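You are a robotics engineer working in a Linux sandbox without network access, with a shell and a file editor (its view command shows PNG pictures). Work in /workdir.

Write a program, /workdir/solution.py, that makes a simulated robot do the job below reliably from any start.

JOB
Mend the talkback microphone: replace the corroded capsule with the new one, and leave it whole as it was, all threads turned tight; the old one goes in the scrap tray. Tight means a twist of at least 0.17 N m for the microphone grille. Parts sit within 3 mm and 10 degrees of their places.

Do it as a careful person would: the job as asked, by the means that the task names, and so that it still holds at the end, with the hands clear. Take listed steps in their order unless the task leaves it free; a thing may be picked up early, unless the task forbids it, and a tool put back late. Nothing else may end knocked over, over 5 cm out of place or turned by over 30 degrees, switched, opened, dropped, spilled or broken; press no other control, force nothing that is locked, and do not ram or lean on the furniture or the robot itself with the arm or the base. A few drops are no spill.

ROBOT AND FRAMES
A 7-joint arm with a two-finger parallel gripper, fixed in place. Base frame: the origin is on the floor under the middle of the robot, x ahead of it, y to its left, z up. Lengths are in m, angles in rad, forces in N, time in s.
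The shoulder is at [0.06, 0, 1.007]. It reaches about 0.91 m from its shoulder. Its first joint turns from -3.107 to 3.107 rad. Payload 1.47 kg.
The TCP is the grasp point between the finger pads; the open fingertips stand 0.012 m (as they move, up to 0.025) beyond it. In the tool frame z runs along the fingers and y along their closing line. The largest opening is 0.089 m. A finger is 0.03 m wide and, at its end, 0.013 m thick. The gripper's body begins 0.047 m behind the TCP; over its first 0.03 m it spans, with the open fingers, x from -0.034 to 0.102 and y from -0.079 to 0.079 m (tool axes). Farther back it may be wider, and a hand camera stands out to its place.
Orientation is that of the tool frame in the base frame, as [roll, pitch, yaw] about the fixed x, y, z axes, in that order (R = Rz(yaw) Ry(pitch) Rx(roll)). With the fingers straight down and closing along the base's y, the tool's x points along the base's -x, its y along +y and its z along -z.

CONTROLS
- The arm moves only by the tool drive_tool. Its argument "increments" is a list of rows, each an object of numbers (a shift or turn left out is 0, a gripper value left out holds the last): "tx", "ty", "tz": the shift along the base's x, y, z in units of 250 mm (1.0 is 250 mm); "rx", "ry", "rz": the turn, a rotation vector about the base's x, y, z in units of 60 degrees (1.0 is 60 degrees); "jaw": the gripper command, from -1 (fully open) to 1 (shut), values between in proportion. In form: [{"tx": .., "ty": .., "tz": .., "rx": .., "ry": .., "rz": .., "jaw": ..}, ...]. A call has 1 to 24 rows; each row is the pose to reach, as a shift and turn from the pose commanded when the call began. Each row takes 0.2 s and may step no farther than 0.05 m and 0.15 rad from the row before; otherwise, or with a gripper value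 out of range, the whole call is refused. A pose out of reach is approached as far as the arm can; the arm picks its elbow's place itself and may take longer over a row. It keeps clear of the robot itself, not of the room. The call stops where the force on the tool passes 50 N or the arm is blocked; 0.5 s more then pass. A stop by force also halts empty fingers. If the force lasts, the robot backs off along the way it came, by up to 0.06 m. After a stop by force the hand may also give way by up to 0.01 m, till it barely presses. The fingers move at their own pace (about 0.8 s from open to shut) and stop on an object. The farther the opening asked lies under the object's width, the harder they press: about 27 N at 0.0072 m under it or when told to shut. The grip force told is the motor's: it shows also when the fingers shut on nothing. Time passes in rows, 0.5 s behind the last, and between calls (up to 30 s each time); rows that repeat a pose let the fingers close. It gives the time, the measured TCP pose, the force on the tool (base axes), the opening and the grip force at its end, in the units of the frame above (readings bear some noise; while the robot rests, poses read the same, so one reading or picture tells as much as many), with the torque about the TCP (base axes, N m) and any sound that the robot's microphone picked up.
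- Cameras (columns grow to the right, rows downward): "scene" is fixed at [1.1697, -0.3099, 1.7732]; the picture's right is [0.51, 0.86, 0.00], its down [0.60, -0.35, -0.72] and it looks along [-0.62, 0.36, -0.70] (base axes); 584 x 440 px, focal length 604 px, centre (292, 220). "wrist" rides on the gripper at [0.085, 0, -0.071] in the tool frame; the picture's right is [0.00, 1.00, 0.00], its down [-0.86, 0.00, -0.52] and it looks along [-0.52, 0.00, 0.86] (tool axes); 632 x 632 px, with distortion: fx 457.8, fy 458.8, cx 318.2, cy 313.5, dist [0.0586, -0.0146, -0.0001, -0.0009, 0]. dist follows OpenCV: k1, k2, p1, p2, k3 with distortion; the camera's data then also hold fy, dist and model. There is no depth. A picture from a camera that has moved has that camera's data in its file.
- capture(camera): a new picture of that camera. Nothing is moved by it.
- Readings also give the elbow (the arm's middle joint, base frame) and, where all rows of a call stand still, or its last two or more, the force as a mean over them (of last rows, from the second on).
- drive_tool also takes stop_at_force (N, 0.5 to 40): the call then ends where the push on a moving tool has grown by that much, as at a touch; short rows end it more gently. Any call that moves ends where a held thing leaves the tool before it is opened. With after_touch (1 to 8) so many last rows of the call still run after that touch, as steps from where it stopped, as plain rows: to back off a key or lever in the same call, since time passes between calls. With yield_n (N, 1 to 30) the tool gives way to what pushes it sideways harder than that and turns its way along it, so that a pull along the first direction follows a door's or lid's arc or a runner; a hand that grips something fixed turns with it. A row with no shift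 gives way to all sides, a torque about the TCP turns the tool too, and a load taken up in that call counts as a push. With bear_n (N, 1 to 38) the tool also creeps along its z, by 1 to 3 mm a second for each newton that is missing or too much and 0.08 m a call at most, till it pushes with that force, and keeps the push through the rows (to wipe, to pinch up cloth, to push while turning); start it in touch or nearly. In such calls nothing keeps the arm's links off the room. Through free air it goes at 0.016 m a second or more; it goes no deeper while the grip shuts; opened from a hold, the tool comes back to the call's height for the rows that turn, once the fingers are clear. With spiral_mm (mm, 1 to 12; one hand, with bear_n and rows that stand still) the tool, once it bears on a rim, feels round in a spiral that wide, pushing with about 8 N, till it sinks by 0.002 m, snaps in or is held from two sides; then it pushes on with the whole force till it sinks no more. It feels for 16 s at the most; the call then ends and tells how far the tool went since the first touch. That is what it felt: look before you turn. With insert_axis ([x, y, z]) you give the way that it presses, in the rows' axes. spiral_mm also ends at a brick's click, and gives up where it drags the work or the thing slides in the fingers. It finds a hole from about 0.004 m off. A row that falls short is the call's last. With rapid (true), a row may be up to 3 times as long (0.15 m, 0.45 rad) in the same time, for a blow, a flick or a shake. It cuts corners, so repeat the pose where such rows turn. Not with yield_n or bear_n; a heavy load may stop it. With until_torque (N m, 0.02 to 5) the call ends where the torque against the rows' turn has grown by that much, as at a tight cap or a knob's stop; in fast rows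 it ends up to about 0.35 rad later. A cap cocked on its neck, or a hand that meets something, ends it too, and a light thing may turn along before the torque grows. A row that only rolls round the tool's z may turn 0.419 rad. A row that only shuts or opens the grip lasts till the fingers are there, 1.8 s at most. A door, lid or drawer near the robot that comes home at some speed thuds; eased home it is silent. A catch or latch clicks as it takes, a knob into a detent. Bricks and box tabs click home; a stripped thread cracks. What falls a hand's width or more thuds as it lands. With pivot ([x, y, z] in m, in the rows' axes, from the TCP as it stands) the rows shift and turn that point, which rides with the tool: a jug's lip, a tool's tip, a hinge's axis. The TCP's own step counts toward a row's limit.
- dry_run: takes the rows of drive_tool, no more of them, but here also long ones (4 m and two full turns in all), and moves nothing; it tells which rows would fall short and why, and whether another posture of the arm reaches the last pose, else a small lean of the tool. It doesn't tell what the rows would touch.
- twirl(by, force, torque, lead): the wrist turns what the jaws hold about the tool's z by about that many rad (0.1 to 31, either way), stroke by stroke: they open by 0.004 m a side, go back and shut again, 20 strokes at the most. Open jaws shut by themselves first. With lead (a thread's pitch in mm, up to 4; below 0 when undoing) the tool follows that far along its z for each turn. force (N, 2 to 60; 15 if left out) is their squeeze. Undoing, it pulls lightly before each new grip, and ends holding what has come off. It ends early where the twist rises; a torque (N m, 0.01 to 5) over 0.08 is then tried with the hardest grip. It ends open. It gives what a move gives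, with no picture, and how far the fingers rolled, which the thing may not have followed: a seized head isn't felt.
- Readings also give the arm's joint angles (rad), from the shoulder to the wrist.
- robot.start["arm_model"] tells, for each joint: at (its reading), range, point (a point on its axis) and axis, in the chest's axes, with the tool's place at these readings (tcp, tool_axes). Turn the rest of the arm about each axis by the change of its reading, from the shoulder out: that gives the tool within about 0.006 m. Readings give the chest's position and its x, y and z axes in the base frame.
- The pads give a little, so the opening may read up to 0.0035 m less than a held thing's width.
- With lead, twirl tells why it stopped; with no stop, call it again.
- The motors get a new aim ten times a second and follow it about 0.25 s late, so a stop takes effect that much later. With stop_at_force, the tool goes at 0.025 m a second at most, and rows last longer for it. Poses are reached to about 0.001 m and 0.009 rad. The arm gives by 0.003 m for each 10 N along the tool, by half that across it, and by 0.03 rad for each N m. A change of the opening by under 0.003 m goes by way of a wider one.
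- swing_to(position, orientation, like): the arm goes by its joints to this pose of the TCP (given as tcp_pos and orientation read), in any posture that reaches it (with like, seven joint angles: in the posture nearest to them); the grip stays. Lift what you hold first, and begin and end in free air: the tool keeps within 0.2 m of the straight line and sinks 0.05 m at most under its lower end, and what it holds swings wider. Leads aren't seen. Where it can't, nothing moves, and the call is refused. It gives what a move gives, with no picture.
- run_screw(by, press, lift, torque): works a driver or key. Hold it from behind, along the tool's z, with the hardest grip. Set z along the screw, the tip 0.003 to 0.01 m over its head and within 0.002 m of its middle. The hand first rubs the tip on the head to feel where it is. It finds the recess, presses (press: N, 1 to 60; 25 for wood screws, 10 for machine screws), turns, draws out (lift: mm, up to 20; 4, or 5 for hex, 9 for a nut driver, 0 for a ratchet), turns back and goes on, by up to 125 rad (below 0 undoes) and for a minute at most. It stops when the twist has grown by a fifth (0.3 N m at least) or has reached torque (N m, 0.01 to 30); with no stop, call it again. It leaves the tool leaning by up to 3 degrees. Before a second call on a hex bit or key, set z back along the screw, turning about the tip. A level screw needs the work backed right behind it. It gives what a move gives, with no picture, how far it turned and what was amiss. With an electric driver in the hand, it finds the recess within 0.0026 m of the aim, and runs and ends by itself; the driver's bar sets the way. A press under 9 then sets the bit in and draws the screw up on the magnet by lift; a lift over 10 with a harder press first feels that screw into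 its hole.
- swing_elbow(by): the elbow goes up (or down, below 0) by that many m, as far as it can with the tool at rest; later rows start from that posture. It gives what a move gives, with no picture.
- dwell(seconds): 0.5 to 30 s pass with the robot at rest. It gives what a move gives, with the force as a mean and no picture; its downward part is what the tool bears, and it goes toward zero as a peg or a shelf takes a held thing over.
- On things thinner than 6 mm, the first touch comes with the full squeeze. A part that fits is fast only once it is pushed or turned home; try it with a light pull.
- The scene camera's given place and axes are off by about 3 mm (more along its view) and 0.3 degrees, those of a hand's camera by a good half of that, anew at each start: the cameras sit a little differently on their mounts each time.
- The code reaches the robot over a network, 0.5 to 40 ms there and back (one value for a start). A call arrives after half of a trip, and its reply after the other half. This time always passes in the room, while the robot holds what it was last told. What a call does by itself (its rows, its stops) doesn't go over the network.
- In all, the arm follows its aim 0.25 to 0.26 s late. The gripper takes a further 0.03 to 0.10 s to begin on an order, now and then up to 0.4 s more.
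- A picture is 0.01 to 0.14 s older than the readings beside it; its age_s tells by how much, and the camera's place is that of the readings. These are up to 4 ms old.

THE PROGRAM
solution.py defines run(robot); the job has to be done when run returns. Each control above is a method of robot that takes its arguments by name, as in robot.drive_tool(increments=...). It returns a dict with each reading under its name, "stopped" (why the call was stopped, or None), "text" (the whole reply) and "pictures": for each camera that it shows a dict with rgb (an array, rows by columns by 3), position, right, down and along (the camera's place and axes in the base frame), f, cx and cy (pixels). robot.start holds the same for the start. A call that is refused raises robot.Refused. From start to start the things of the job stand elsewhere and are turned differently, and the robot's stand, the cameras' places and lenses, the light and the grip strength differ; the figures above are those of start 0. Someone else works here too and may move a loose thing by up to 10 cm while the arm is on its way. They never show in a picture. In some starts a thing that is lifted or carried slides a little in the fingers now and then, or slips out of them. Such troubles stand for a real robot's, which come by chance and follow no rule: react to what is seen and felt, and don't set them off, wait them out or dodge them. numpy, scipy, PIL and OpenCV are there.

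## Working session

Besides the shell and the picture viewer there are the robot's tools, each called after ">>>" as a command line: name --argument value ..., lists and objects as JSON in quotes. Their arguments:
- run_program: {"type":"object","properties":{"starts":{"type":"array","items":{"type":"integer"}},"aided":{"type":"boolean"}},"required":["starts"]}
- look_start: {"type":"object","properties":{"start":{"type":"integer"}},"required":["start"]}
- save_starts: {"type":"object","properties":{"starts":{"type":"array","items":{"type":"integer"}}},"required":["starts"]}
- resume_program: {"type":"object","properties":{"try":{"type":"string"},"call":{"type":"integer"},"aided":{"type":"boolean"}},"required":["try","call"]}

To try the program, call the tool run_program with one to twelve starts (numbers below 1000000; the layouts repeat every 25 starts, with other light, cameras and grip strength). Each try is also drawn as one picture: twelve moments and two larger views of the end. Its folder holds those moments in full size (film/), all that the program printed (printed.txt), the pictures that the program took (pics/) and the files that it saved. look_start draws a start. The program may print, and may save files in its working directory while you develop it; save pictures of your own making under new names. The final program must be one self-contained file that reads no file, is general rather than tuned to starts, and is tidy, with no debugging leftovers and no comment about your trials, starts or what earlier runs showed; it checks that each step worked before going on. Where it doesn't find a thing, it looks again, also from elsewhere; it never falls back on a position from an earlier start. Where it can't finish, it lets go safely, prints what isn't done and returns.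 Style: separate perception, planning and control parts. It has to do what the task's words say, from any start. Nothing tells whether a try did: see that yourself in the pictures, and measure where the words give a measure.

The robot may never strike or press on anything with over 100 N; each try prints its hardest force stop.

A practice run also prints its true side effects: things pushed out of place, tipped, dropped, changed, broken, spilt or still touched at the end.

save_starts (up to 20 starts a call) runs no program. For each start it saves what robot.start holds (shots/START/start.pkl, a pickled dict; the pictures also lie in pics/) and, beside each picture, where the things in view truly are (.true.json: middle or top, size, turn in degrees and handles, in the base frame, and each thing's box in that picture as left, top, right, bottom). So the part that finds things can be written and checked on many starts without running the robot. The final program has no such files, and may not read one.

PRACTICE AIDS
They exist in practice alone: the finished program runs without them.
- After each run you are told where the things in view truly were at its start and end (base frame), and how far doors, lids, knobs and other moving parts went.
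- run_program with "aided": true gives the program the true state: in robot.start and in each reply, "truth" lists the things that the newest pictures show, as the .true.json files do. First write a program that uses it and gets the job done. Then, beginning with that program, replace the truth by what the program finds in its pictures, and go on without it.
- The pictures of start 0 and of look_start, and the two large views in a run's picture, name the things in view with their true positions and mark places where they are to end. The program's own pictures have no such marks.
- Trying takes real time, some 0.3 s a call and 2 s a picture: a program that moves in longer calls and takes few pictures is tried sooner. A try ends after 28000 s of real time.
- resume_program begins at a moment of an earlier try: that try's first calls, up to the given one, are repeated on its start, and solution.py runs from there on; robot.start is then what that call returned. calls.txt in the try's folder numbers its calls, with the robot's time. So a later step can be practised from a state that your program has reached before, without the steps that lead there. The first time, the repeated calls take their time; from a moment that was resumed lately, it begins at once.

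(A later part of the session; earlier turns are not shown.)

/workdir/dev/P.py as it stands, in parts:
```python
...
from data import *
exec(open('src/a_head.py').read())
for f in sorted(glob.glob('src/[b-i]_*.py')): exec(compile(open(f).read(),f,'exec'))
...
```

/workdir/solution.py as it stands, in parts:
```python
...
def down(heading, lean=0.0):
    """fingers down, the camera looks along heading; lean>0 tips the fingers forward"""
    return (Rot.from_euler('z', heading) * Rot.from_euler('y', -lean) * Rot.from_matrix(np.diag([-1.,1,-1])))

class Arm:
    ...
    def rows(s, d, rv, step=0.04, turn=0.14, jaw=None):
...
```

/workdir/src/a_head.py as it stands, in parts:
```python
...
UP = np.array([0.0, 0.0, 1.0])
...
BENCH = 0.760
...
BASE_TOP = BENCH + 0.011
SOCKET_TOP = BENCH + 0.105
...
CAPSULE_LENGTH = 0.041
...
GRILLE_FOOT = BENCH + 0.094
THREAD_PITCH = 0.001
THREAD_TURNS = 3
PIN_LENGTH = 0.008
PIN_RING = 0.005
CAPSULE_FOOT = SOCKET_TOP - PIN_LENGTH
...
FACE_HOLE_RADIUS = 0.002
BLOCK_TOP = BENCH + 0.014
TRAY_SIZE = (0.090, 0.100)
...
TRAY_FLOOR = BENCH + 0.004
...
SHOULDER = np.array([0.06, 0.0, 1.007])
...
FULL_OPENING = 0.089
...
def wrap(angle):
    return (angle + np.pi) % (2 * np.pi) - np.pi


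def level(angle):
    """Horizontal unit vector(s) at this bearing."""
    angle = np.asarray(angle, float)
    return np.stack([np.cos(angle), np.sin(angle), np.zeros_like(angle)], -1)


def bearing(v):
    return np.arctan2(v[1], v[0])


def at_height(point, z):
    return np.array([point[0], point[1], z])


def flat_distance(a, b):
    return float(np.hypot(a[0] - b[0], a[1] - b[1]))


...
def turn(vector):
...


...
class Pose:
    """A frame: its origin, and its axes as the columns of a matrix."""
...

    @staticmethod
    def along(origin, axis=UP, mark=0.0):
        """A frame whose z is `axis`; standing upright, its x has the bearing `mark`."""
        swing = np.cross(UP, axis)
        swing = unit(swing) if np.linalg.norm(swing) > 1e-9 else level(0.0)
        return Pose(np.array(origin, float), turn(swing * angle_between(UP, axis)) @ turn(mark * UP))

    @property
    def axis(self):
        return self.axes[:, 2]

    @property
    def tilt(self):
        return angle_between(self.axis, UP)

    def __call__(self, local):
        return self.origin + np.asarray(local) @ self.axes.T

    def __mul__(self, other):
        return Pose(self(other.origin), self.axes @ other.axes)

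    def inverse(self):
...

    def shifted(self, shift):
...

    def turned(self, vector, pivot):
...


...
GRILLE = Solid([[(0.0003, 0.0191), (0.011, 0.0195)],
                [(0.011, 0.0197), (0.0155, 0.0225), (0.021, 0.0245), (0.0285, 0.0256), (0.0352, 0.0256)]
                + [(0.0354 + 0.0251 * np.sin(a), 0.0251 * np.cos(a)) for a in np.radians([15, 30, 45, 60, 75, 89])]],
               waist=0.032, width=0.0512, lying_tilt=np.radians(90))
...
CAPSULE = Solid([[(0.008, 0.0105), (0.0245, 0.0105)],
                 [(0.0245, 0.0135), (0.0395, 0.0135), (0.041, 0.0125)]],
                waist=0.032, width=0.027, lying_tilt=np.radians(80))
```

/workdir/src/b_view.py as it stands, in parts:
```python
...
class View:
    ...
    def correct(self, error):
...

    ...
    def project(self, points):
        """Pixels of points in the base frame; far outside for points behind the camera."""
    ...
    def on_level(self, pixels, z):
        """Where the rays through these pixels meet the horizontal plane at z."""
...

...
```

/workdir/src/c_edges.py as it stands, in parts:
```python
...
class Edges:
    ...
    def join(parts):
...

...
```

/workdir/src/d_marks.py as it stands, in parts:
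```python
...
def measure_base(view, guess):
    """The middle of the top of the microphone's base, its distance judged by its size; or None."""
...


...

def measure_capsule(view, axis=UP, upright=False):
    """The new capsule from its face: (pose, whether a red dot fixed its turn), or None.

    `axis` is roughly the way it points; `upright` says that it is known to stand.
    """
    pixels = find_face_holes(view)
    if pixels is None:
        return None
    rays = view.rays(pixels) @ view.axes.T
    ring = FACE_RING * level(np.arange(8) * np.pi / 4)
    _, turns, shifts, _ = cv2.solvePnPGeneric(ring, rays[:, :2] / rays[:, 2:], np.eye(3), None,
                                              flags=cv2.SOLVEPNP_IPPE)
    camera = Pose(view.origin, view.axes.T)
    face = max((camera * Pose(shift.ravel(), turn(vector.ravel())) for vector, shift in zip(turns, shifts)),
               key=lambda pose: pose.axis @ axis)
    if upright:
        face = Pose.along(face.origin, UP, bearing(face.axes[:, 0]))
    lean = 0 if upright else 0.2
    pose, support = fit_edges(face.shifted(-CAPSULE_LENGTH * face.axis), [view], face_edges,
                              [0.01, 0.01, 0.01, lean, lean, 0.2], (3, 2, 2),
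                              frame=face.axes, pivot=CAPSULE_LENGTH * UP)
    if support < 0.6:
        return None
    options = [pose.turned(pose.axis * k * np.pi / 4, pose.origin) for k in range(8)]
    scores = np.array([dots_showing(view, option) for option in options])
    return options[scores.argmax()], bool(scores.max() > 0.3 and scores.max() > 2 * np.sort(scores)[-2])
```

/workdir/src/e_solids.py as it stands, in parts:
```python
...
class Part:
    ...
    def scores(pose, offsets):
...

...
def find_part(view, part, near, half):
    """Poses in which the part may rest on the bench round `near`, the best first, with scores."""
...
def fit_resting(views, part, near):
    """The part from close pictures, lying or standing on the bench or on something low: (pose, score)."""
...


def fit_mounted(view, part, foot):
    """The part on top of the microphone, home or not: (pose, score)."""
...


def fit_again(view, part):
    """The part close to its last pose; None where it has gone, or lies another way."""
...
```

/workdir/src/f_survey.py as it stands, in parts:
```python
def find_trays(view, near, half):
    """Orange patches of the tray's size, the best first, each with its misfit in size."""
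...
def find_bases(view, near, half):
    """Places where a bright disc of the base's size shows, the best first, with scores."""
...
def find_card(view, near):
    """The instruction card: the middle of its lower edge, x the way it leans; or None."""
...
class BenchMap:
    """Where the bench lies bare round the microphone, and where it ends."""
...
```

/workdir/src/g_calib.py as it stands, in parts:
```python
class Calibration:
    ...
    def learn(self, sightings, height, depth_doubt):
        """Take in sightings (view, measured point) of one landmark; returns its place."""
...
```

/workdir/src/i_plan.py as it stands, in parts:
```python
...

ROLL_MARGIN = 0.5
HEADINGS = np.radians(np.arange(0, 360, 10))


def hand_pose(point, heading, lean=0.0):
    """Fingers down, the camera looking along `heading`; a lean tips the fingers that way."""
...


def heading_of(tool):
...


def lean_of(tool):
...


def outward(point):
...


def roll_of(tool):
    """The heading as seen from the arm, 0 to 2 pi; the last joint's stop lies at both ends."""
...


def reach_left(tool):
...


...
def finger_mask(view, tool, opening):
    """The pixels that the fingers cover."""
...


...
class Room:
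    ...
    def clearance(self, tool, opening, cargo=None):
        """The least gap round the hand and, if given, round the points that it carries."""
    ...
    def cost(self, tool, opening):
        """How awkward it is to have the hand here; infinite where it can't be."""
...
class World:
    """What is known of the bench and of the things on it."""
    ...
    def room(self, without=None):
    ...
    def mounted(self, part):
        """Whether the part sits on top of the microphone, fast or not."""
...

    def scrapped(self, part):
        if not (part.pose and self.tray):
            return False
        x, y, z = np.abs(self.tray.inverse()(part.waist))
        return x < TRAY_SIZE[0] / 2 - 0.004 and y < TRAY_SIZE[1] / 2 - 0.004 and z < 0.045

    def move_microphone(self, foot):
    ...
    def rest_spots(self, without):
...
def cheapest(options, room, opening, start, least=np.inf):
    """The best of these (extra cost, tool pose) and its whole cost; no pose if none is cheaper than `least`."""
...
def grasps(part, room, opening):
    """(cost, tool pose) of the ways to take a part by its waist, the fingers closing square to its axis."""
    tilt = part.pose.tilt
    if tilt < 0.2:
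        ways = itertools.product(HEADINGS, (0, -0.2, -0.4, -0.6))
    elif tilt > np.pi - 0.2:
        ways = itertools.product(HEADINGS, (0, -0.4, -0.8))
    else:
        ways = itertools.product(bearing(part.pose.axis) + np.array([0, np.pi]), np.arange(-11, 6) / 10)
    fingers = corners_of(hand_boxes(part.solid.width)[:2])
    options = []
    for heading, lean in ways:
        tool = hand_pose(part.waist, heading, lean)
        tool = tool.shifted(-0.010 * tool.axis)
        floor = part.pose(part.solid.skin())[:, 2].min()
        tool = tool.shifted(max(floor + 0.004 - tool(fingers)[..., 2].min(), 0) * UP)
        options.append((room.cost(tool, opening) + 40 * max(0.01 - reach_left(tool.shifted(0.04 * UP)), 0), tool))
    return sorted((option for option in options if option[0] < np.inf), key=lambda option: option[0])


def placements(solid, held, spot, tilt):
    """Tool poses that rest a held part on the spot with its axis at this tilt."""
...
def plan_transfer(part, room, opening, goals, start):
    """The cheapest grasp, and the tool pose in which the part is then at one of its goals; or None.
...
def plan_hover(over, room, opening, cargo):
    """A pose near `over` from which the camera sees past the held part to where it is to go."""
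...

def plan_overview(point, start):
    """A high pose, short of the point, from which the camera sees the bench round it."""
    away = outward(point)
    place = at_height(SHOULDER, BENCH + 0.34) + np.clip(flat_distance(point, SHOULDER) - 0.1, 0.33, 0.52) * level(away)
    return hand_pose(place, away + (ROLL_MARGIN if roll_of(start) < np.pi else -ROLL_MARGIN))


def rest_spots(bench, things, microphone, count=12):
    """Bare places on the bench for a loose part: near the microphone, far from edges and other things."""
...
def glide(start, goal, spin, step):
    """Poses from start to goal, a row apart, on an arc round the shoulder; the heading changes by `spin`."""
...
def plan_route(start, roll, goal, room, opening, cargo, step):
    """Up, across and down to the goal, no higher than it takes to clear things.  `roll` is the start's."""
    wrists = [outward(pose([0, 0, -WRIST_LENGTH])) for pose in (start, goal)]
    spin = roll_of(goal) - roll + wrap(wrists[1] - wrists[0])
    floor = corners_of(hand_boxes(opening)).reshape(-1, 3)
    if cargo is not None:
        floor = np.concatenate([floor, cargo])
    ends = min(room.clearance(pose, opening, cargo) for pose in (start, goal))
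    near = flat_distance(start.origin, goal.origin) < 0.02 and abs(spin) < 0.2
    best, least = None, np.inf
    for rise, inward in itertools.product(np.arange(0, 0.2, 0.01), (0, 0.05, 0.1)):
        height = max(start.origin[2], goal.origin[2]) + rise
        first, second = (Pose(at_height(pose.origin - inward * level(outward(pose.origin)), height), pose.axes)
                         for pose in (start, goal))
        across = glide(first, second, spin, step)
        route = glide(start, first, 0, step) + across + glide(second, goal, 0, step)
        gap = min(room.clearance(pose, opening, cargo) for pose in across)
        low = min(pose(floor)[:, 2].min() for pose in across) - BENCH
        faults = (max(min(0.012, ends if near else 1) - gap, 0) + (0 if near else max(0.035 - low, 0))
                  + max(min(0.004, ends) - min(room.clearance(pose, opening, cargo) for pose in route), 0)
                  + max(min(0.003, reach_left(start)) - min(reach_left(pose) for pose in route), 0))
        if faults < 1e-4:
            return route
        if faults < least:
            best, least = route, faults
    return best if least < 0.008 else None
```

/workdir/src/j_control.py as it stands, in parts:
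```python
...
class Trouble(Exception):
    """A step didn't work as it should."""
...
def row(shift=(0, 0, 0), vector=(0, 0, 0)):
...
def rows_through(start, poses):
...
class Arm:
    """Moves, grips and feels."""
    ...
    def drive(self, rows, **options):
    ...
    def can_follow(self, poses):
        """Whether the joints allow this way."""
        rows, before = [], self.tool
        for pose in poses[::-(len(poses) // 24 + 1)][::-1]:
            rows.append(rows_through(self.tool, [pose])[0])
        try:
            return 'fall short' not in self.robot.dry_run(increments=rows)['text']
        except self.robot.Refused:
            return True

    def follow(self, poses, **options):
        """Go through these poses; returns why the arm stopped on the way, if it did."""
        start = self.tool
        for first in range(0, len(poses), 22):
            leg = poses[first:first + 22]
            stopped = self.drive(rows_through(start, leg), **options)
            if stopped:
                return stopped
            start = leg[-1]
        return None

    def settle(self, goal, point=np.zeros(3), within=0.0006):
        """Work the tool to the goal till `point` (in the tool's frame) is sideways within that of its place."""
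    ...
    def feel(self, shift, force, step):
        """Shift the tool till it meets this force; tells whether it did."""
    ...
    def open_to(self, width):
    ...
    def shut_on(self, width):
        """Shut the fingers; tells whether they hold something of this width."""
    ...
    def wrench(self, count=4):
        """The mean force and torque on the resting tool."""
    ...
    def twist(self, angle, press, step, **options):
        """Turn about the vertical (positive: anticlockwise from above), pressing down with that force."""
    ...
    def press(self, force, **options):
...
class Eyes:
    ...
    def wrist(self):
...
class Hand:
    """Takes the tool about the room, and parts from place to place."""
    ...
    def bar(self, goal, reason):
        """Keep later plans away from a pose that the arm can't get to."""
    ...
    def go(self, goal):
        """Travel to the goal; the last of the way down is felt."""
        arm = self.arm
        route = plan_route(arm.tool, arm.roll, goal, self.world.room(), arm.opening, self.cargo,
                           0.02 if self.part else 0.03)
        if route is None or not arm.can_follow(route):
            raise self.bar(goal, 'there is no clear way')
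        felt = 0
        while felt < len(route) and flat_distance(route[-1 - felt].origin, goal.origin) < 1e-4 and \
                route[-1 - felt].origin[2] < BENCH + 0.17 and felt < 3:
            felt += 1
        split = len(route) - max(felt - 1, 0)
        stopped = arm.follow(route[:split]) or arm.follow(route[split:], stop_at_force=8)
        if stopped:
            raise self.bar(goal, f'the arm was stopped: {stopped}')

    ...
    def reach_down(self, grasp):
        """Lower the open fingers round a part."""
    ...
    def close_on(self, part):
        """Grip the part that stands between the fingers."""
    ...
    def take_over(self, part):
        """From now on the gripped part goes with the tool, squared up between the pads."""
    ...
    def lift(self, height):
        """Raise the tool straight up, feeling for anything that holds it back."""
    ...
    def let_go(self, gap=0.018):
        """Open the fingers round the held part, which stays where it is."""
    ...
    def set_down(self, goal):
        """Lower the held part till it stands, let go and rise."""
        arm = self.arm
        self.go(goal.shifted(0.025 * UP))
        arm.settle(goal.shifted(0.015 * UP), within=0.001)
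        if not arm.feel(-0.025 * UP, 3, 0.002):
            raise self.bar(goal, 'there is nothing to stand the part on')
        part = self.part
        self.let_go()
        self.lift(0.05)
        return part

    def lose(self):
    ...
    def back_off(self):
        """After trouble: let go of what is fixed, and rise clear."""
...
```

```bash
cd /workdir; python3 - <<'E'
p='src/i_plan.py'; s=open(p).read()
s=s.replace('''    """Up, across and down to the goal, no higher than it takes to clear things.  `roll` is the start's."""''',
'''    """(Poses up and across, poses down to the goal), no higher than it takes to clear things; or None."""''')
s=s.replace('''        route = glide(start, first, 0, step) + across + glide(second, goal, 0, step)
''','''        route = glide(start, first, 0, step) + across, glide(second, goal, 0, 0.005)
        poses = route[0] + route[1][::-3]
''')
s=s.replace("min(room.clearance(pose, opening, cargo) for pose in route)","min(room.clearance(pose, opening, cargo) for pose in poses)")
s=s.replace("min(reach_left(pose) for pose in route)","min(reach_left(pose) for pose in poses)")
s=s.replace("ROLL_MARGIN = 0.5\n","ROLL_MARGIN = 0.5\nAPPROACH = 0.045\n")
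s=s.replace('''        options.append((room.cost(tool, opening) + 40 * max(0.01 - reach_left(tool.shifted(0.04 * UP)), 0), tool))
''','''        if reach_left(tool.shifted(APPROACH * UP)) > 0.004:
            options.append((room.cost(tool, opening), tool))
''')
s=s.replace('''    def scrapped(self, part):''','''    @property
    def threaded(self):
        """Whether the grille's collar is down on its thread."""
        return self.mounted(self.grille) and self.grille.pose.origin[2] < THREAD_START + 0.0025

    def scrapped(self, part):''')
s=s.replace('''def plan_overview(''','''def within_reach(point):
    return 0.3 < flat_distance(point, SHOULDER) < 0.78


def plan_overview(''')
open(p,'w').write(s)
p='src/a_head.py'; s=open(p).read()
s=s.replace("THREAD_PITCH = 0.001\nTHREAD_TURNS = 3\n","GRILLE_TOP = GRILLE_FOOT + 0.0605\nTHREAD_START = GRILLE_FOOT + 0.003\nTHREAD_ANGLE = 6 * np.pi\n")
open(p,'w').write(s)

p='src/j_control.py'; s=open(p).read()
a=s.index("        if route is None or not arm.can_follow(route):"); b=s.index("        if stopped:\n            raise self.bar(goal, f'the arm")
s=s[:a]+'''        if route is None or not arm.can_follow(route[0] + route[1]):
            raise self.bar(goal, 'there is no clear way')
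        stopped = arm.follow(route[0]) or arm.follow(route[1], stop_at_force=8)
'''+s[b:]
s=s.replace("the last of the way down is felt","the way down is felt")
s=s.replace('''        rows, before = [], self.tool
        for pose in poses[::-(len(poses) // 24 + 1)][::-1]:
            rows.append(rows_through(self.tool, [pose])[0])
        try:
            return 'fall short' not in self.robot.dry_run(increments=rows)['text']
        except self.robot.Refused:
            return True
''','''        rows = rows_through(self.tool, poses[::-(len(poses) // 24 + 1)][::-1])
        try:
            return 'fall short' not in self.robot.dry_run(increments=rows)['text']
        except self.robot.Refused as e:
            print('DRY REFUSED', e)
            return True
''')
s=s.replace('''        part = self.part
        self.let_go()
        self.lift(0.05)
        return part
''','''        self.let_go()
        self.lift(0.05)
''')
s+='''

class Scout:
    """Takes the camera to things, and writes what it finds into the world."""

    def __init__(self, hand, world):
        self.hand, self.eyes, self.world = hand, hand.eyes, world

    def overview(self, point):
        self.hand.go(plan_overview(point, self.hand.arm.tool))
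        return self.eyes.wrist()

    def outlooks(self, near):
        """Pictures of the bench round a point: from short of it, from all sides, then to its left and right."""
        sides = [lambda k=k: self.hand.look(at_height(near, BENCH), 0.26, [outward(near) + np.pi * k / 4])
                 for k in (3, 5, 7, 1)]
        wider = [lambda k=k: self.overview(SHOULDER + turn(0.5 * k * UP) @ (near - SHOULDER)) for k in (1, -1, 2)]
        for look in [lambda: self.overview(near)] + sides + wider:
            try:
                yield look()
            except Dropped:
                raise
            except Trouble:
                self.hand.back_off()

    @staticmethod
    def base_in(view, near):
        found = [foot for foot, score in find_bases(view, near, 0.4) if score > 0.52 and within_reach(foot)]
        return found[0] if found else None

    def find_microphone(self):
        """The microphone's foot: sought where the scene camera shows a base or a tray, then all round."""
        scene = self.eyes.scene()
        guesses = [foot for foot, score in find_bases(scene, SHOULDER, 0.85) if score > 0.25]
        guesses += [tray.origin for tray, _ in find_trays(scene, SHOULDER, 0.85)[:2]]
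        guesses += [SHOULDER + 0.55 * level(0.45 * k) for k in (0, 1, -1, 2, -2, 3, -3, 4, -4)]
        for guess in filter(within_reach, guesses):
            view = self.overview(guess)
            foot = self.base_in(view, guess)
            if foot is not None and flat_distance(foot, guess) > 0.04:
                view = self.overview(foot)
                foot = self.base_in(view, foot)
            if foot is not None:
                return foot, view
        raise Trouble('the microphone is nowhere to be seen')

    def survey(self):
        """Find the microphone and what stands round it."""
        world, arm = self.world, self.hand.arm
        world.foot, view = self.find_microphone()
        for part in (world.grille, world.old):
            part.pose = Pose.along(at_height(world.foot, part.home))
        world.new.last_seen = world.foot
        bench = BenchMap(view, world.foot, finger_mask(view, arm.tool, arm.opening))
        for view in itertools.islice(itertools.chain([view], self.outlooks(world.foot)), 6):
            world.card = world.card or find_card(view, world.foot)
            world.tray = world.tray or self.tray_in(view, world.foot)
            if world.block is None:
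                found = [pose for pose, score in find_part(view, world.new, world.foot, 0.35) if score > SURE]
                world.block = found[0](CAPSULE.waist * UP) if found else None
            if world.card and world.tray and world.block is not None:
                break
        if world.block is not None:
            world.new.pose = Pose.along(at_height(world.block, BLOCK_FOOT))
        self.calibrate()
        world.bench = bench

    def calibrate(self):
        """Measure the microphone's base from two opposite sides, which shows how the camera sits."""
        sightings = []
        for roll in (np.pi + ROLL_MARGIN + 0.02, ROLL_MARGIN + 0.02):
            view = self.over_microphone(outward(self.world.foot) + roll + np.array([0, 0.2, 0.4]))
            sightings.append((view, measure_base(view, self.world.foot)))
        if any(point is None for _, point in sightings) or flat_distance(sightings[0][1], sightings[1][1]) > 0.012:
            raise Trouble('the microphone does not stand still')
        self.world.move_microphone(self.eyes.calibration.learn(sightings, BASE_TOP, 0.0004))
        view.correct(self.eyes.calibration.error)
        if not self.on_microphone(view, self.world.grille):
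            raise Trouble('what looked like the microphone has no grille')

    def sight_microphone(self, view):
        """Measure the microphone in this picture; if it has been moved, find it anew and say no."""
        world = self.world
        top = measure_base(view, world.foot)
        if top is not None:
            world.move_microphone(view.on_level(view.project(top), BASE_TOP))
            return True
        for view in self.outlooks(world.foot):
            foot = self.base_in(view, world.foot)
            if foot is not None and flat_distance(foot, world.foot) < 0.2:
                world.move_microphone(foot)
                return False
        raise Trouble('the microphone is nowhere to be seen')

    def over_microphone(self, headings=HEADINGS):
        """A close picture of the microphone, which is measured in it."""
        for _ in range(3):
            view = self.hand.look(at_height(self.world.foot, GRILLE_TOP), 0.035, headings)
            if self.sight_microphone(view):
                return view
        raise Trouble('the microphone does not show clearly')

    def on_microphone(self, view, part):
        """Whether the picture shows the part on top of the microphone; if so, its pose is noted."""
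        pose, score = fit_mounted(view, part, self.world.foot)
        rivals = [fit_mounted(view, other, self.world.foot)[1] for other in self.world.parts
                  if other is not part and self.world.mounted(other) and other.solid is part.solid]
        if score < 0.85 or rivals:
            return False
        part.pose = pose
        return True

    def sight_socket(self, view):
        socket = measure_socket(view, self.world.foot)
        if socket:
            self.world.socket = Pose(view.on_level(view.project(socket.origin), SOCKET_TOP), socket.axes)
        return socket

    def measure_socket(self):
        """Measure the empty socket from two sides."""
        sightings, first = [], self.hand.arm.roll
        for roll in (first, first + np.pi * (1 if first < np.pi else -1)):
            view = self.over_microphone(outward(self.world.foot) + roll + np.array([0, 0.3, -0.3, 0.6, -0.6]))
            socket = self.sight_socket(view)
            if socket:
                sightings.append((view, socket.origin))
        if not sightings:
            raise Trouble('the socket does not show')
        if len(sightings) == 2 and flat_distance(sightings[0][1], sightings[1][1]) < 0.006:
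            self.world.socket.origin = self.eyes.calibration.learn(sightings, SOCKET_TOP, 0.001)

    @staticmethod
    def tray_in(view, near):
        found = [tray for tray, misfit in find_trays(view, near, 0.35) if misfit < 0.025]
        return found[0] if found else None

    def find_tray(self):
        """Look at the tray from above, wherever it stands now."""
        world = self.world
        for _ in range(3):
            near = world.tray.origin if world.tray else world.foot
            close = [self.hand.look(near, 0.19)] if world.tray else []
            trays = (self.tray_in(view, near) for view in itertools.chain(close, self.outlooks(near)))
            world.tray = next(filter(None, trays), None)
            if not world.tray:
                break
            if flat_distance(world.tray.origin, near) < 0.03:
                return
        raise Trouble('the scrap tray is nowhere to be seen')

    def measure_new(self):
        """Measure the standing new capsule, going round it till its red dots show."""
        part, tried = self.world.new, []
        for _ in range(4):
            fresh = [heading for heading in HEADINGS if all(abs(wrap(heading - other)) > 1.2 for other in tried)]
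            view = self.hand.look(part.waist, 0.055, fresh)
            tried.append(heading_of(self.hand.arm.tool))
            pose, dotted = measure_capsule(view, upright=True) or (None, False)
            if not pose:
                break
            part.pose = pose
            if dotted:
                return
        part.last_seen, part.pose = part.waist, None
        raise Trouble('the new capsule does not show clearly')

    def confirm(self, part):
        """Check in a picture from here that the part is where it was, and measure it again."""
        view, world, before = self.eyes.wrist(), self.world, part.pose
        part.last_seen = part.waist
        if world.mounted(part):
            if not self.sight_microphone(view):
                raise Trouble('the microphone has been moved')
        if part is world.new and before.tilt < 0.2:
            part.pose = (measure_capsule(view, upright=True, like=before) or [None])[0]
        elif world.mounted(part):
            part.pose = Pose.along(at_height(world.foot, before.origin[2])) if self.on_microphone(view, part) else None
        else:
            part.pose = fit_again(view, part)
        if not part.pose or np.linalg.norm(part.waist - part.last_seen) > 0.018:
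            raise Trouble(f'the {part.name} is not where it was')

    def inspect(self, part, near):
        """Whether close pictures from two sides show the part near this point; if so, its pose is noted."""
        point = at_height(near, BENCH + 0.02)
        views = [self.hand.look(point, 0.1)]
        first = heading_of(self.hand.arm.tool)
        views.append(self.hand.look(point, 0.1, [h for h in HEADINGS if 1.0 < abs(wrap(h - first)) < 2.2]))
        found = find_part(views[1], part, near, 0.08)
        pose, score = fit_resting(views, part, found[0][0](part.solid.waist * UP) if found else near)
        if score > 1.0:
            part.pose = pose
        return score > 1.0

    def search(self, part):
        """Find a part whose place isn't known."""
        world, dismissed = self.world, []
        self.hand.arm.open_to(FULL_OPENING)
        if flat_distance(part.last_seen, world.foot) < 0.06 and self.on_microphone(self.over_microphone(), part):
            return
        for view in self.outlooks(part.last_seen):
            for pose, score in find_part(view, part, part.last_seen, 0.45):
                near = pose(part.solid.waist * UP)
                if score < 0.9 or any(flat_distance(near, other) < 0.02 for other in dismissed):
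                    continue
                dismissed.append(near)
                if flat_distance(near, SHOULDER) < 0.88 and self.inspect(part, near):
                    return
        raise Trouble(f'the {part.name} is nowhere to be seen')
'''
open(p,'w').write(s)

p='src/d_marks.py'; s=open(p).read()
s=s.replace('''def measure_capsule(view, axis=UP, upright=False):
    """The new capsule from its face: (pose, whether a red dot fixed its turn), or None.

    `axis` is roughly the way it points; `upright` says that it is known to stand.
    """''','''def measure_capsule(view, like, upright=False):
    """The new capsule from its face: (pose, whether a red dot fixed its turn), or None.

    `like` is roughly its pose; `upright` says that it is known to stand.
    """''')
s=s.replace("key=lambda pose: pose.axis @ axis)","key=lambda pose: pose.axis @ like.axis)")
s=s.replace('''    return options[scores.argmax()], bool(scores.max() > 0.3 and scores.max() > 2 * np.sort(scores)[-2])
''','''    if scores.max() > 0.3 and scores.max() > 2 * np.sort(scores)[-2]:
        return options[scores.argmax()], True
    return max(options, key=lambda option: option.axes[:, 0] @ like.axes[:, 0]), False
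''')
open(p,'w').write(s)
p='src/j_control.py'; s=open(p).read()
s=s.replace("measure_capsule(view, upright=True) or","measure_capsule(view, part.pose, upright=True) or").replace("measure_capsule(view, upright=True, like=before)","measure_capsule(view, before, upright=True)")
open(p,'w').write(s)
p='src/a_head.py'; s=open(p).read()
s=s.replace("BLOCK_TOP =","BLOCK_FOOT = BENCH + 0.006\nBLOCK_TOP =")
open(p,'w').write(s)
E
cat > src/k_job.py <<'E'


# --------------------------------------------------------------------------
# The job
# --------------------------------------------------------------------------

STROKE = 2 * (np.pi - ROLL_MARGIN) - 0.1
STEADYING_PRESS = 6
TIGHT = 0.24
ATTEMPTS = 6


class Job:
    """Does whichever step is due, judged by the state of things, till none is left."""

    def __init__(self, robot):
        self.world = World()
        self.hand = Hand(robot, self.world)
        self.scout = Scout(self.hand, self.world)
        self.arm = self.hand.arm
        self.capsule_home = self.tight = False

    def due(self):
        """The steps that can be done now, the most pressing first, with the part that each is about."""
        world = self.world
        grille, old, new = world.parts
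        if not world.bench:
            return [(self.survey, None)]
        if self.hand.part:
            return [(self.put_aside, self.hand.part)]
        steps = [(self.scout.search, part) for part in world.parts if not part.pose]
        if world.mounted(grille) and not (self.capsule_home and world.threaded):
            steps.append((self.take_off, grille))
        if old.pose and not world.scrapped(old) and not (world.mounted(old) and world.mounted(grille)):
            steps.append((self.scrap, old))
        if new.pose and not (self.capsule_home or world.mounted(grille) or world.mounted(old)):
            steps.append((self.plug_in, new) if new.pose.tilt < 0.2 else (self.stand_up, new))
        if self.capsule_home and grille.pose and not world.mounted(grille):
            steps.append((self.put_on, grille) if grille.pose.tilt < 0.2 else (self.stand_up, grille))
        if self.capsule_home and world.threaded and not self.tight:
            steps.append((self.screw_tight, grille))
        return steps

    def run(self):
        attempts = Counter()
        while steps := [step for step in self.due() if attempts[step] < ATTEMPTS]:
            action, part = steps[0]
            attempts[action, part] += 1
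            try:
                action(part)
            except Trouble as trouble:
                self.recover(trouble)
            if self.capsule_home and 'pop' in self.arm.heard:
                self.capsule_home = self.tight = False
        self.finish()

    def recover(self, trouble):
        print(f'Trouble: {trouble}')
        if self.hand.part and not self.arm.carrying:
            self.hand.lose()
        try:
            self.hand.back_off()
        except Dropped as drop:
            self.recover(drop)
        except Trouble as more:
            print(f'Trouble: {more}')

    def finish(self):
        """Empty the hand, rise clear and tell what isn't done."""
        try:
            if self.hand.part:
                self.arm.feel((BENCH - self.arm.tool.origin[2]) * UP, 3, 0.003)
                self.hand.let_go()
            self.hand.back_off()
            self.arm.feel(0.03 * UP, 12, 0.005)
        except Trouble as trouble:
            self.recover(trouble)
        for done, task in ((self.world.scrapped(self.world.old), 'the corroded capsule is not in the scrap tray'),
                           (self.capsule_home, 'the new capsule is not fitted'),
                           (self.tight, 'the grille is not screwed on tight')):
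            if not done:
                print(f'Not done: {task}.')

    def survey(self, _):
        self.arm.open_to(FULL_OPENING)
        self.scout.survey()

    # Taking and putting down.

    def fetch(self, part, goals):
        """Take the part so that it can be brought to one of the goals; returns the tool's pose there."""
        opening = part.solid.width + 0.022
        plan = plan_transfer(part, self.world.room(part), opening, goals, self.arm.tool)
        if not plan:
            raise Trouble(f'there is no way to take the {part.name}')
        grasp, goal = plan
        planned = part.waist
        self.arm.open_to(opening)
        self.hand.go(grasp.shifted(APPROACH * UP))
        self.scout.confirm(part)
        self.hand.reach_down(grasp.shifted(part.waist - planned))
        self.hand.close_on(part)
        self.pull_clear()
        return goal

    def pull_clear(self):
        """Lift the gripped part straight up; where the microphone comes along, set it back."""
        start = self.arm.tool
        held_back = self.arm.feel(0.012 * UP, 12, 0.002)
        if held_back or self.arm.wrench(2)[0][2] < -3.5:
            self.arm.follow(glide(self.arm.tool, start, 0, 0.002))
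            self.hand.let_go()
            raise Trouble('the part does not come free')
        self.hand.lift(0.04)

    def resting_places(self, part, tilt=0.0):
        """Goals that rest the part on a bare piece of the bench."""
        spots = self.world.rest_spots(part)
        return lambda held: ((cost, tool) for cost, spot in spots for tool in placements(part.solid, held, spot, tilt))

    def put_down(self, goals):
        """Put the held part down at the best of these goals, and check that it stays."""
        part = self.hand.part
        goal = cheapest(goals(self.hand.held), self.world.room(), part.solid.width + 0.018, self.arm.tool)[1]
        if not goal:
            raise Trouble(f'there is no place for the {part.name}')
        self.hand.set_down(goal)
        self.scout.confirm(part)

    def put_aside(self, part):
        upright, lying = self.resting_places(part), self.resting_places(part, part.solid.lying_tilt)
        self.put_down(lambda held: itertools.chain(upright(held), ((cost + 20, tool) for cost, tool in lying(held))))

    def stand_up(self, part):
        self.fetch(part, self.resting_places(part))
        self.put_aside(part)

    # The steps of the repair.

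    def grip_grille(self, roll):
        """Grip the grille where it sits on the microphone, the last joint at this roll."""
        arm, world = self.arm, self.world
        grasp = hand_pose(at_height(world.foot, THREAD_START + GRILLE.waist + 0.007), outward(world.foot) + roll)
        arm.open_to(GRILLE.width + 0.014)
        if arm.tool.origin[2] > grasp.origin[2] + 0.02:
            self.hand.go(grasp.shifted(APPROACH * UP))
            self.hand.reach_down(grasp)
        else:
            arm.twist(roll - arm.roll, 0, 0.4)
            arm.settle(grasp)
        if not arm.shut_on(GRILLE.width):
            raise Trouble('the fingers missed the grille')

    def take_off(self, grille):
        """Unscrew the grille and stand it on the bench."""
        arm, world = self.arm, self.world
        self.tight = False
        if world.threaded:
            self.scout.over_microphone()
            for _ in range(int(np.ceil((THREAD_ANGLE + 1.5) / STROKE))):
                self.grip_grille(ROLL_MARGIN + 0.05)
                arm.press(STEADYING_PRESS)
                stopped = arm.twist(STROKE, STEADYING_PRESS, 0.4)
                if stopped:
                    raise Trouble(f'the grille does not turn: {stopped}')
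            arm.drive([row(0.002 * UP)])
            grille.pose = Pose.along(at_height(world.foot, THREAD_START))
            self.hand.take_over(grille)
            self.pull_clear()
        else:
            self.fetch(grille, self.resting_places(grille))
        self.put_aside(grille)

    def scrap(self, old):
        """Pull the corroded capsule out, or pick it up, and lay it in the tray."""
        world, tilt = self.world, old.pose.tilt

        def in_tray(held):
            return ((0, tool) for tool in placements(CAPSULE, held, at_height(world.tray.origin, TRAY_FLOOR), tilt))

        if not world.tray:
            self.scout.find_tray()
        self.fetch(old, in_tray)
        self.scout.find_tray()
        self.put_down(in_tray)

    def plug_in(self, new):
        """Push the new capsule home, red dot over red dot."""
        arm, hand, world = self.arm, self.hand, self.world

        def home(held):
            return world.socket.shifted(-PIN_LENGTH * UP) * held.inverse()

        if not world.mounted(new):
            self.scout.measure_socket()
        self.scout.measure_new()
        self.fetch(new, lambda held: [(0, home(held))])
        for attempt in range(4):
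            view = self.hover(lambda: home(hand.held).shifted((PIN_LENGTH + 0.015) * UP))
            if not self.scout.sight_socket(view):
                continue
            self.measure_held(view)
            hand.go(home(hand.held).shifted((PIN_LENGTH + 0.008) * UP))
            self.measure_held(hand.eyes.wrist())
            if self.push_home(home(hand.held), feel_round=attempt > 0):
                break
            hand.lift(0.02)
        else:
            raise Trouble('the new capsule does not go home')
        hand.let_go()
        hand.lift(0.05)
        self.scout.confirm(new)
        if new.pose.origin[2] > CAPSULE_FOOT + 0.002:
            raise Trouble('the new capsule stands too high')
        self.capsule_home = True

    def push_home(self, home):
        pass

    def hover(self, over):
        """Bring the held part next to `over()`, and measure the microphone from there; returns the picture."""
        hand = self.hand
        for _ in range(3):
            hand.go(plan_hover(over(), self.world.room(), self.arm.opening, hand.cargo))
            view = hand.eyes.wrist()
            if self.scout.sight_microphone(view):
                return view
        raise Trouble('the microphone does not show clearly')

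    def measure_held(self, view):
        hand, tool = self.hand, self.arm.tool
        if hand.part is self.world.grille:
            hand.held = measure_held(view, hand.part, tool, hand.held) or hand.held
        elif found := measure_capsule(view, tool * hand.held):
            hand.held = tool.inverse() * found[0]

    def push_home(self, home, feel_round):
        """Push the held capsule's pins into the socket; tells whether it snapped in."""
        arm = self.arm
        arm.heard = ''
        arm.settle(home.shifted((PIN_LENGTH + 0.002) * UP), self.hand.held.origin, 0.0005)
        arm.feel(-(PIN_LENGTH + 0.008) * UP, 14, 0.001)
        if 'snap' not in arm.heard and feel_round:
            arm.press(12, spiral_mm=3, insert_axis=[0, 0, -1])
        snapped = arm.heard.rfind('snap') > arm.heard.rfind('pop')
        arm.heard = ''
        return snapped

    def put_on(self, grille):
        """Lower the grille over the capsule till it rests on the start of its thread."""
        arm, hand, world = self.arm, self.hand, self.world

        def seats(held):
            return ((0, tool) for tool in placements(GRILLE, held, at_height(world.foot, THREAD_START), 0))

        def seat():
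            part = Pose.along(at_height(world.foot, THREAD_START))
            pose = planned * hand.held
            upright = planned.turned(np.cross(pose.axis, UP), pose.origin)
            return upright.shifted(part.origin - pose.origin)

        planned = self.fetch(grille, seats)
        clear = CAPSULE_FOOT + CAPSULE_LENGTH - THREAD_START
        for _ in range(3):
            self.measure_held(self.hover(lambda: seat().shifted((clear + 0.018) * UP)))
            hand.go(seat().shifted((clear + 0.012) * UP))
            if self.lower_collar(seat(), clear):
                break
            hand.lift(clear + 0.01)
        else:
            raise Trouble('the grille does not go down to its thread')
        hand.let_go(0.014)
        hand.lift(0.05)
        self.scout.confirm(grille)

    def lower_collar(self, seat, clear):
        """Feel the held grille down past the capsule and the neck; tells whether it reached the thread."""
        arm = self.arm
        for height, below in ((clear + 0.003, 0.011), (0.011, -0.006)):
            arm.settle(seat.shifted(height * UP), self.hand.held.origin, 0.0005)
            if arm.feel((below - height) * UP, 3, 0.001 if below < 0 else 0.002):
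                break
        return arm.tool.origin[2] < seat.origin[2] + 0.0025

    def screw_tight(self, grille):
        """Run the grille down its thread, tighten it, and check that it sits flush."""
        arm = self.arm
        for _ in range(int(np.ceil(THREAD_ANGLE / STROKE)) + 2):
            self.grip_grille(2 * np.pi - ROLL_MARGIN - 0.05)
            arm.press(STEADYING_PRESS)
            if arm.twist(-STROKE, STEADYING_PRESS, 0.14, until_torque=0.15) and self.nip_up():
                break
        else:
            grille.pose = grille.pose.shifted(0.006 * UP)
            raise Trouble('the grille does not take its thread')
        arm.open_to(GRILLE.width + 0.02)
        self.hand.lift(0.055)
        self.scout.confirm(grille)
        if grille.pose.origin[2] > GRILLE_FOOT + 0.0018:
            grille.pose = grille.pose.shifted(0.006 * UP)
            raise Trouble('the grille is tight but not flush')
        self.tight = True

    def nip_up(self):
        """Turn on in small steps till the twist is that of a tight thread; tells whether it got there."""
        for _ in range(12):
            if self.arm.roll < 0.3:
                break
            self.arm.twist(-0.05, STEADYING_PRESS, 0.025)
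            if self.arm.wrench()[1][2] > TIGHT:
                return True
        return False


def run(robot):
    Job(robot).run()
E
python3 - <<'E'
p='/workdir/src/k_job.py'; s=open(p).read()
s=s.replace('''    def push_home(self, home):
        pass

''','')
open(p,'w').write(s)
E
cat > dev/hook.py <<'E'


# ---- DEV HOOK ----
import time as _t, pickle as _pk, traceback as _tb
_LOG = open('trace.txt', 'w', buffering=1); _REC = []; _S = dict(truth={}, job=None)
_NAME = {'grille': 'microphone grille', 'new capsule': 'new capsule', 'corroded capsule': 'corroded capsule'}
np.set_printoptions(precision=1, suppress=True, linewidth=200)
def _log(*a): print(*a, file=_LOG)
def _mid(part, p): return p((.0302 if part.solid is GRILLE else .0205) * UP)
def _err(part, p):
    t = _S['truth'].get(_NAME[part.name])
    if p is None: return 'None'
    s = 'at %s tilt %.1f' % (np.round(p.origin * 1000), np.degrees(p.tilt))
    if t: s += ' err %s tilt* %s dyaw %.0f' % (1000 * (_mid(part, p) - t['centre']), t.get('tilt'), np.degrees(wrap(bearing(p.axes[:, 0]) - np.radians(t['yaw'] - 90))))
    return s
class _Spy:
    def __init__(s, r): s.r = r; s.start = r.start; s.Refused = r.Refused
    def __getattr__(s, n):
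        def f(**kw):
            out = getattr(s.r, n)(**kw)
            if n == 'capture':
                a = _S['job'].arm; _S['truth'] = {t['name']: t for t in out.get('truth') or []}
                _REC.append(dict(label=_S.get('step'), cam=kw['camera'], pos=a.tool.origin, ori=a.reading['orientation'], width=a.opening, truth=out.get('truth'), error=_S['job'].hand.eyes.calibration.error))
                _pk.dump(_REC, open('log.pkl', 'wb')); _log('   pic', len(_REC) + 1)
            elif n == 'dry_run':
                if 'fall short' in out['text']: _log('   dry', out['text'][:300])
            elif n != 'dwell' or out.get('heard') or out['stopped']:
                tool = Pose(np.array(out['tcp_pos']), Rotation.from_euler('xyz', out['orientation']).as_matrix())
                _log('   %.0f' % out['time'], n, len(kw.get('increments', [])), {k: v for k, v in kw.items() if k != 'increments'} or '', np.round(tool.origin * 1000, 1), 'roll %.2f lean %.2f' % (roll_of(tool), lean_of(tool)), 'F', out['force'], 'Tz', out['wrist_torque'][2], 'w', out['gripper_width'], out.get('heard') or '', (out['stopped'] or '')[:75])
            return out
        return f
def _wrap(cls, name, after=None, top=False):
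    f = getattr(cls, name)
    def g(self, *a, **k):
        _log(('== ' if top else ' > ') + name, *[x.name for x in a if isinstance(x, Part)])
        if top: _S['step'] = name; _S.setdefault('steps', []).append(name)
        try: r = f(self, *a, **k)
        except Trouble as e:
            _log(' ! ', name, e); raise
        if after: _log(' < ' + name, after(self, r, *a))
        return r
    g.__name__ = name; setattr(cls, name, g)
for _n in ('survey', 'take_off', 'scrap', 'plug_in', 'put_on', 'screw_tight', 'stand_up'): _wrap(Job, _n, top=True)
_wrap(Scout, 'search', lambda s, r, p: _err(p, p.pose), top=True)
_wrap(Scout, 'confirm', lambda s, r, p: _err(p, p.pose))
_wrap(Scout, 'inspect', lambda s, r, p, n: _err(p, p.pose))
_wrap(Scout, 'measure_new', lambda s, r: _err(s.world.new, s.world.new.pose))
def _foot(s, r, *a):
    t = _S['truth'].get('talkback microphone'); w = s.world
    return '%s %s' % (np.round(w.foot[:2] * 1000, 1), '' if not t else 'err %s' % (1000 * (w.foot - t['centre'])[:2])) + (' sock %s %.1f' % (1000 * (w.socket.origin - w.foot)[:2], np.degrees(bearing(w.socket.axes[:, 0]))) if w.socket else '') + ' cal %s' % (1000 * s.eyes.calibration.error)
for _n in ('sight_microphone', 'calibrate', 'measure_socket', 'sight_socket'): _wrap(Scout, _n, _foot)
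_wrap(Job, 'measure_held', lambda s, r, v: 'held %s %s ' % (1000 * s.hand.held.origin, 100 * s.hand.held.axis) + _err(s.hand.part, s.arm.tool * s.hand.held))
_wrench = Arm.wrench
def _w(s, *a):
    r = _wrench(s, *a); _log('   wrench', r[0], '%.3f' % r[1][2]); _S['T'] = r[1][2]; return r
Arm.wrench = _w
#EXTRA
def run(robot):
    t0 = _t.process_time(); spy = _Spy(robot); job = _S['job'] = Job(spy)
    try: job.run()
    except Exception: print(_tb.format_exc()[-900:])
    print(' '.join(s[:5] for s in _S['steps']), 'T %.2f' % _S.get('T', 0), 'sim %.0f cpu %.0f pics %d' % (job.arm.reading['time'], _t.process_time() - t0, len(_REC)))
E
cat > build.py <<'E'
import glob,sys
s=''.join(open(f).read() for f in sorted(glob.glob('/workdir/src/*.py')))
if len(sys.argv)>1:
    h=open('/workdir/dev/hook.py').read()
    if len(sys.argv)>2: h=h.replace('#EXTRA',open(sys.argv[2]).read())
    s+=h
compile(s,'solution.py','exec'); open('/workdir/solution.py','w').write(s); print(len(s.split('\n')),'lines')
E
python3 build.py dev; python3 -m pyflakes solution.py 2>&1 | head
```

```text
1992 lines
python3.13: No module named pyflakes
```

>>> run_program --starts '[2]' --aided true

```text
start 2: the program ran to its end; ended at 588 s after 335 calls; force stops 0; side effects: none; picture: runs/015_start2/film.png
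truly, at the start (base frame, m): talkback microphone middle [0.317, 0.573, 0.812], turned -42.0 degrees; new capsule middle [0.182, 0.634, 0.786], turned -38.0 degrees; microphone grille middle [0.317, 0.573, 0.884], turned -42.0 degrees; talk scrap top [0.382, 0.442, 0.764], turned -56.0 degrees
truly, at the end (base frame, m): talkback microphone middle [0.316, 0.571, 0.812], turned -40.0 degrees; microphone grille middle [0.316, 0.571, 0.884], turned 74.0 degrees; corroded capsule middle [0.382, 0.446, 0.784], turned -82.0 degrees; talk scrap top [0.382, 0.443, 0.764], turned -56.0 degrees; scrap tray middle [0.382, 0.443, 0.773], turned -56.0 degrees; white capsule block middle [0.182, 0.634, 0.767], turned -58.0 degrees; tester key middle [0.476, 0.78, 0.782], slid to -0.0 (shut 0.0, open 0.002); battery tester middle [0.467, 0.806, 0.775], turned 45.0 degrees; duster middle [0.58, 0.639, 0.76]; charger switch middle [0.319, 0.923, 0.789], turned to -12.0 degrees (shut -12.0, open 12.0)
truly, parts that move: tester key slides from 0 (shut) to 2 (open) mm: -0 at the start, -0 to -0 on the way, -0 at the end; charger switch turns from -12 (shut) to 12 (open) degrees: -12 at the start, -12 to -12 on the way, -12 at the end; spring contact slides from 0 (shut) to 3 (open) mm: -0 at the start, -0 to -0 on the way, -0 at the end
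Trouble: the grille is tight but not flush
Trouble: the part does not come free
Trouble: the part does not come free
Trouble: the part does not come free
Trouble: the part does not come free
Trouble: the part does not come free
Not done: the grille is not screwed on tight.
surve take_ scrap plug_ put_o screw take_ take_ take_ take_ take_ T 0.27 sim 588 cpu 155 pics 28
```

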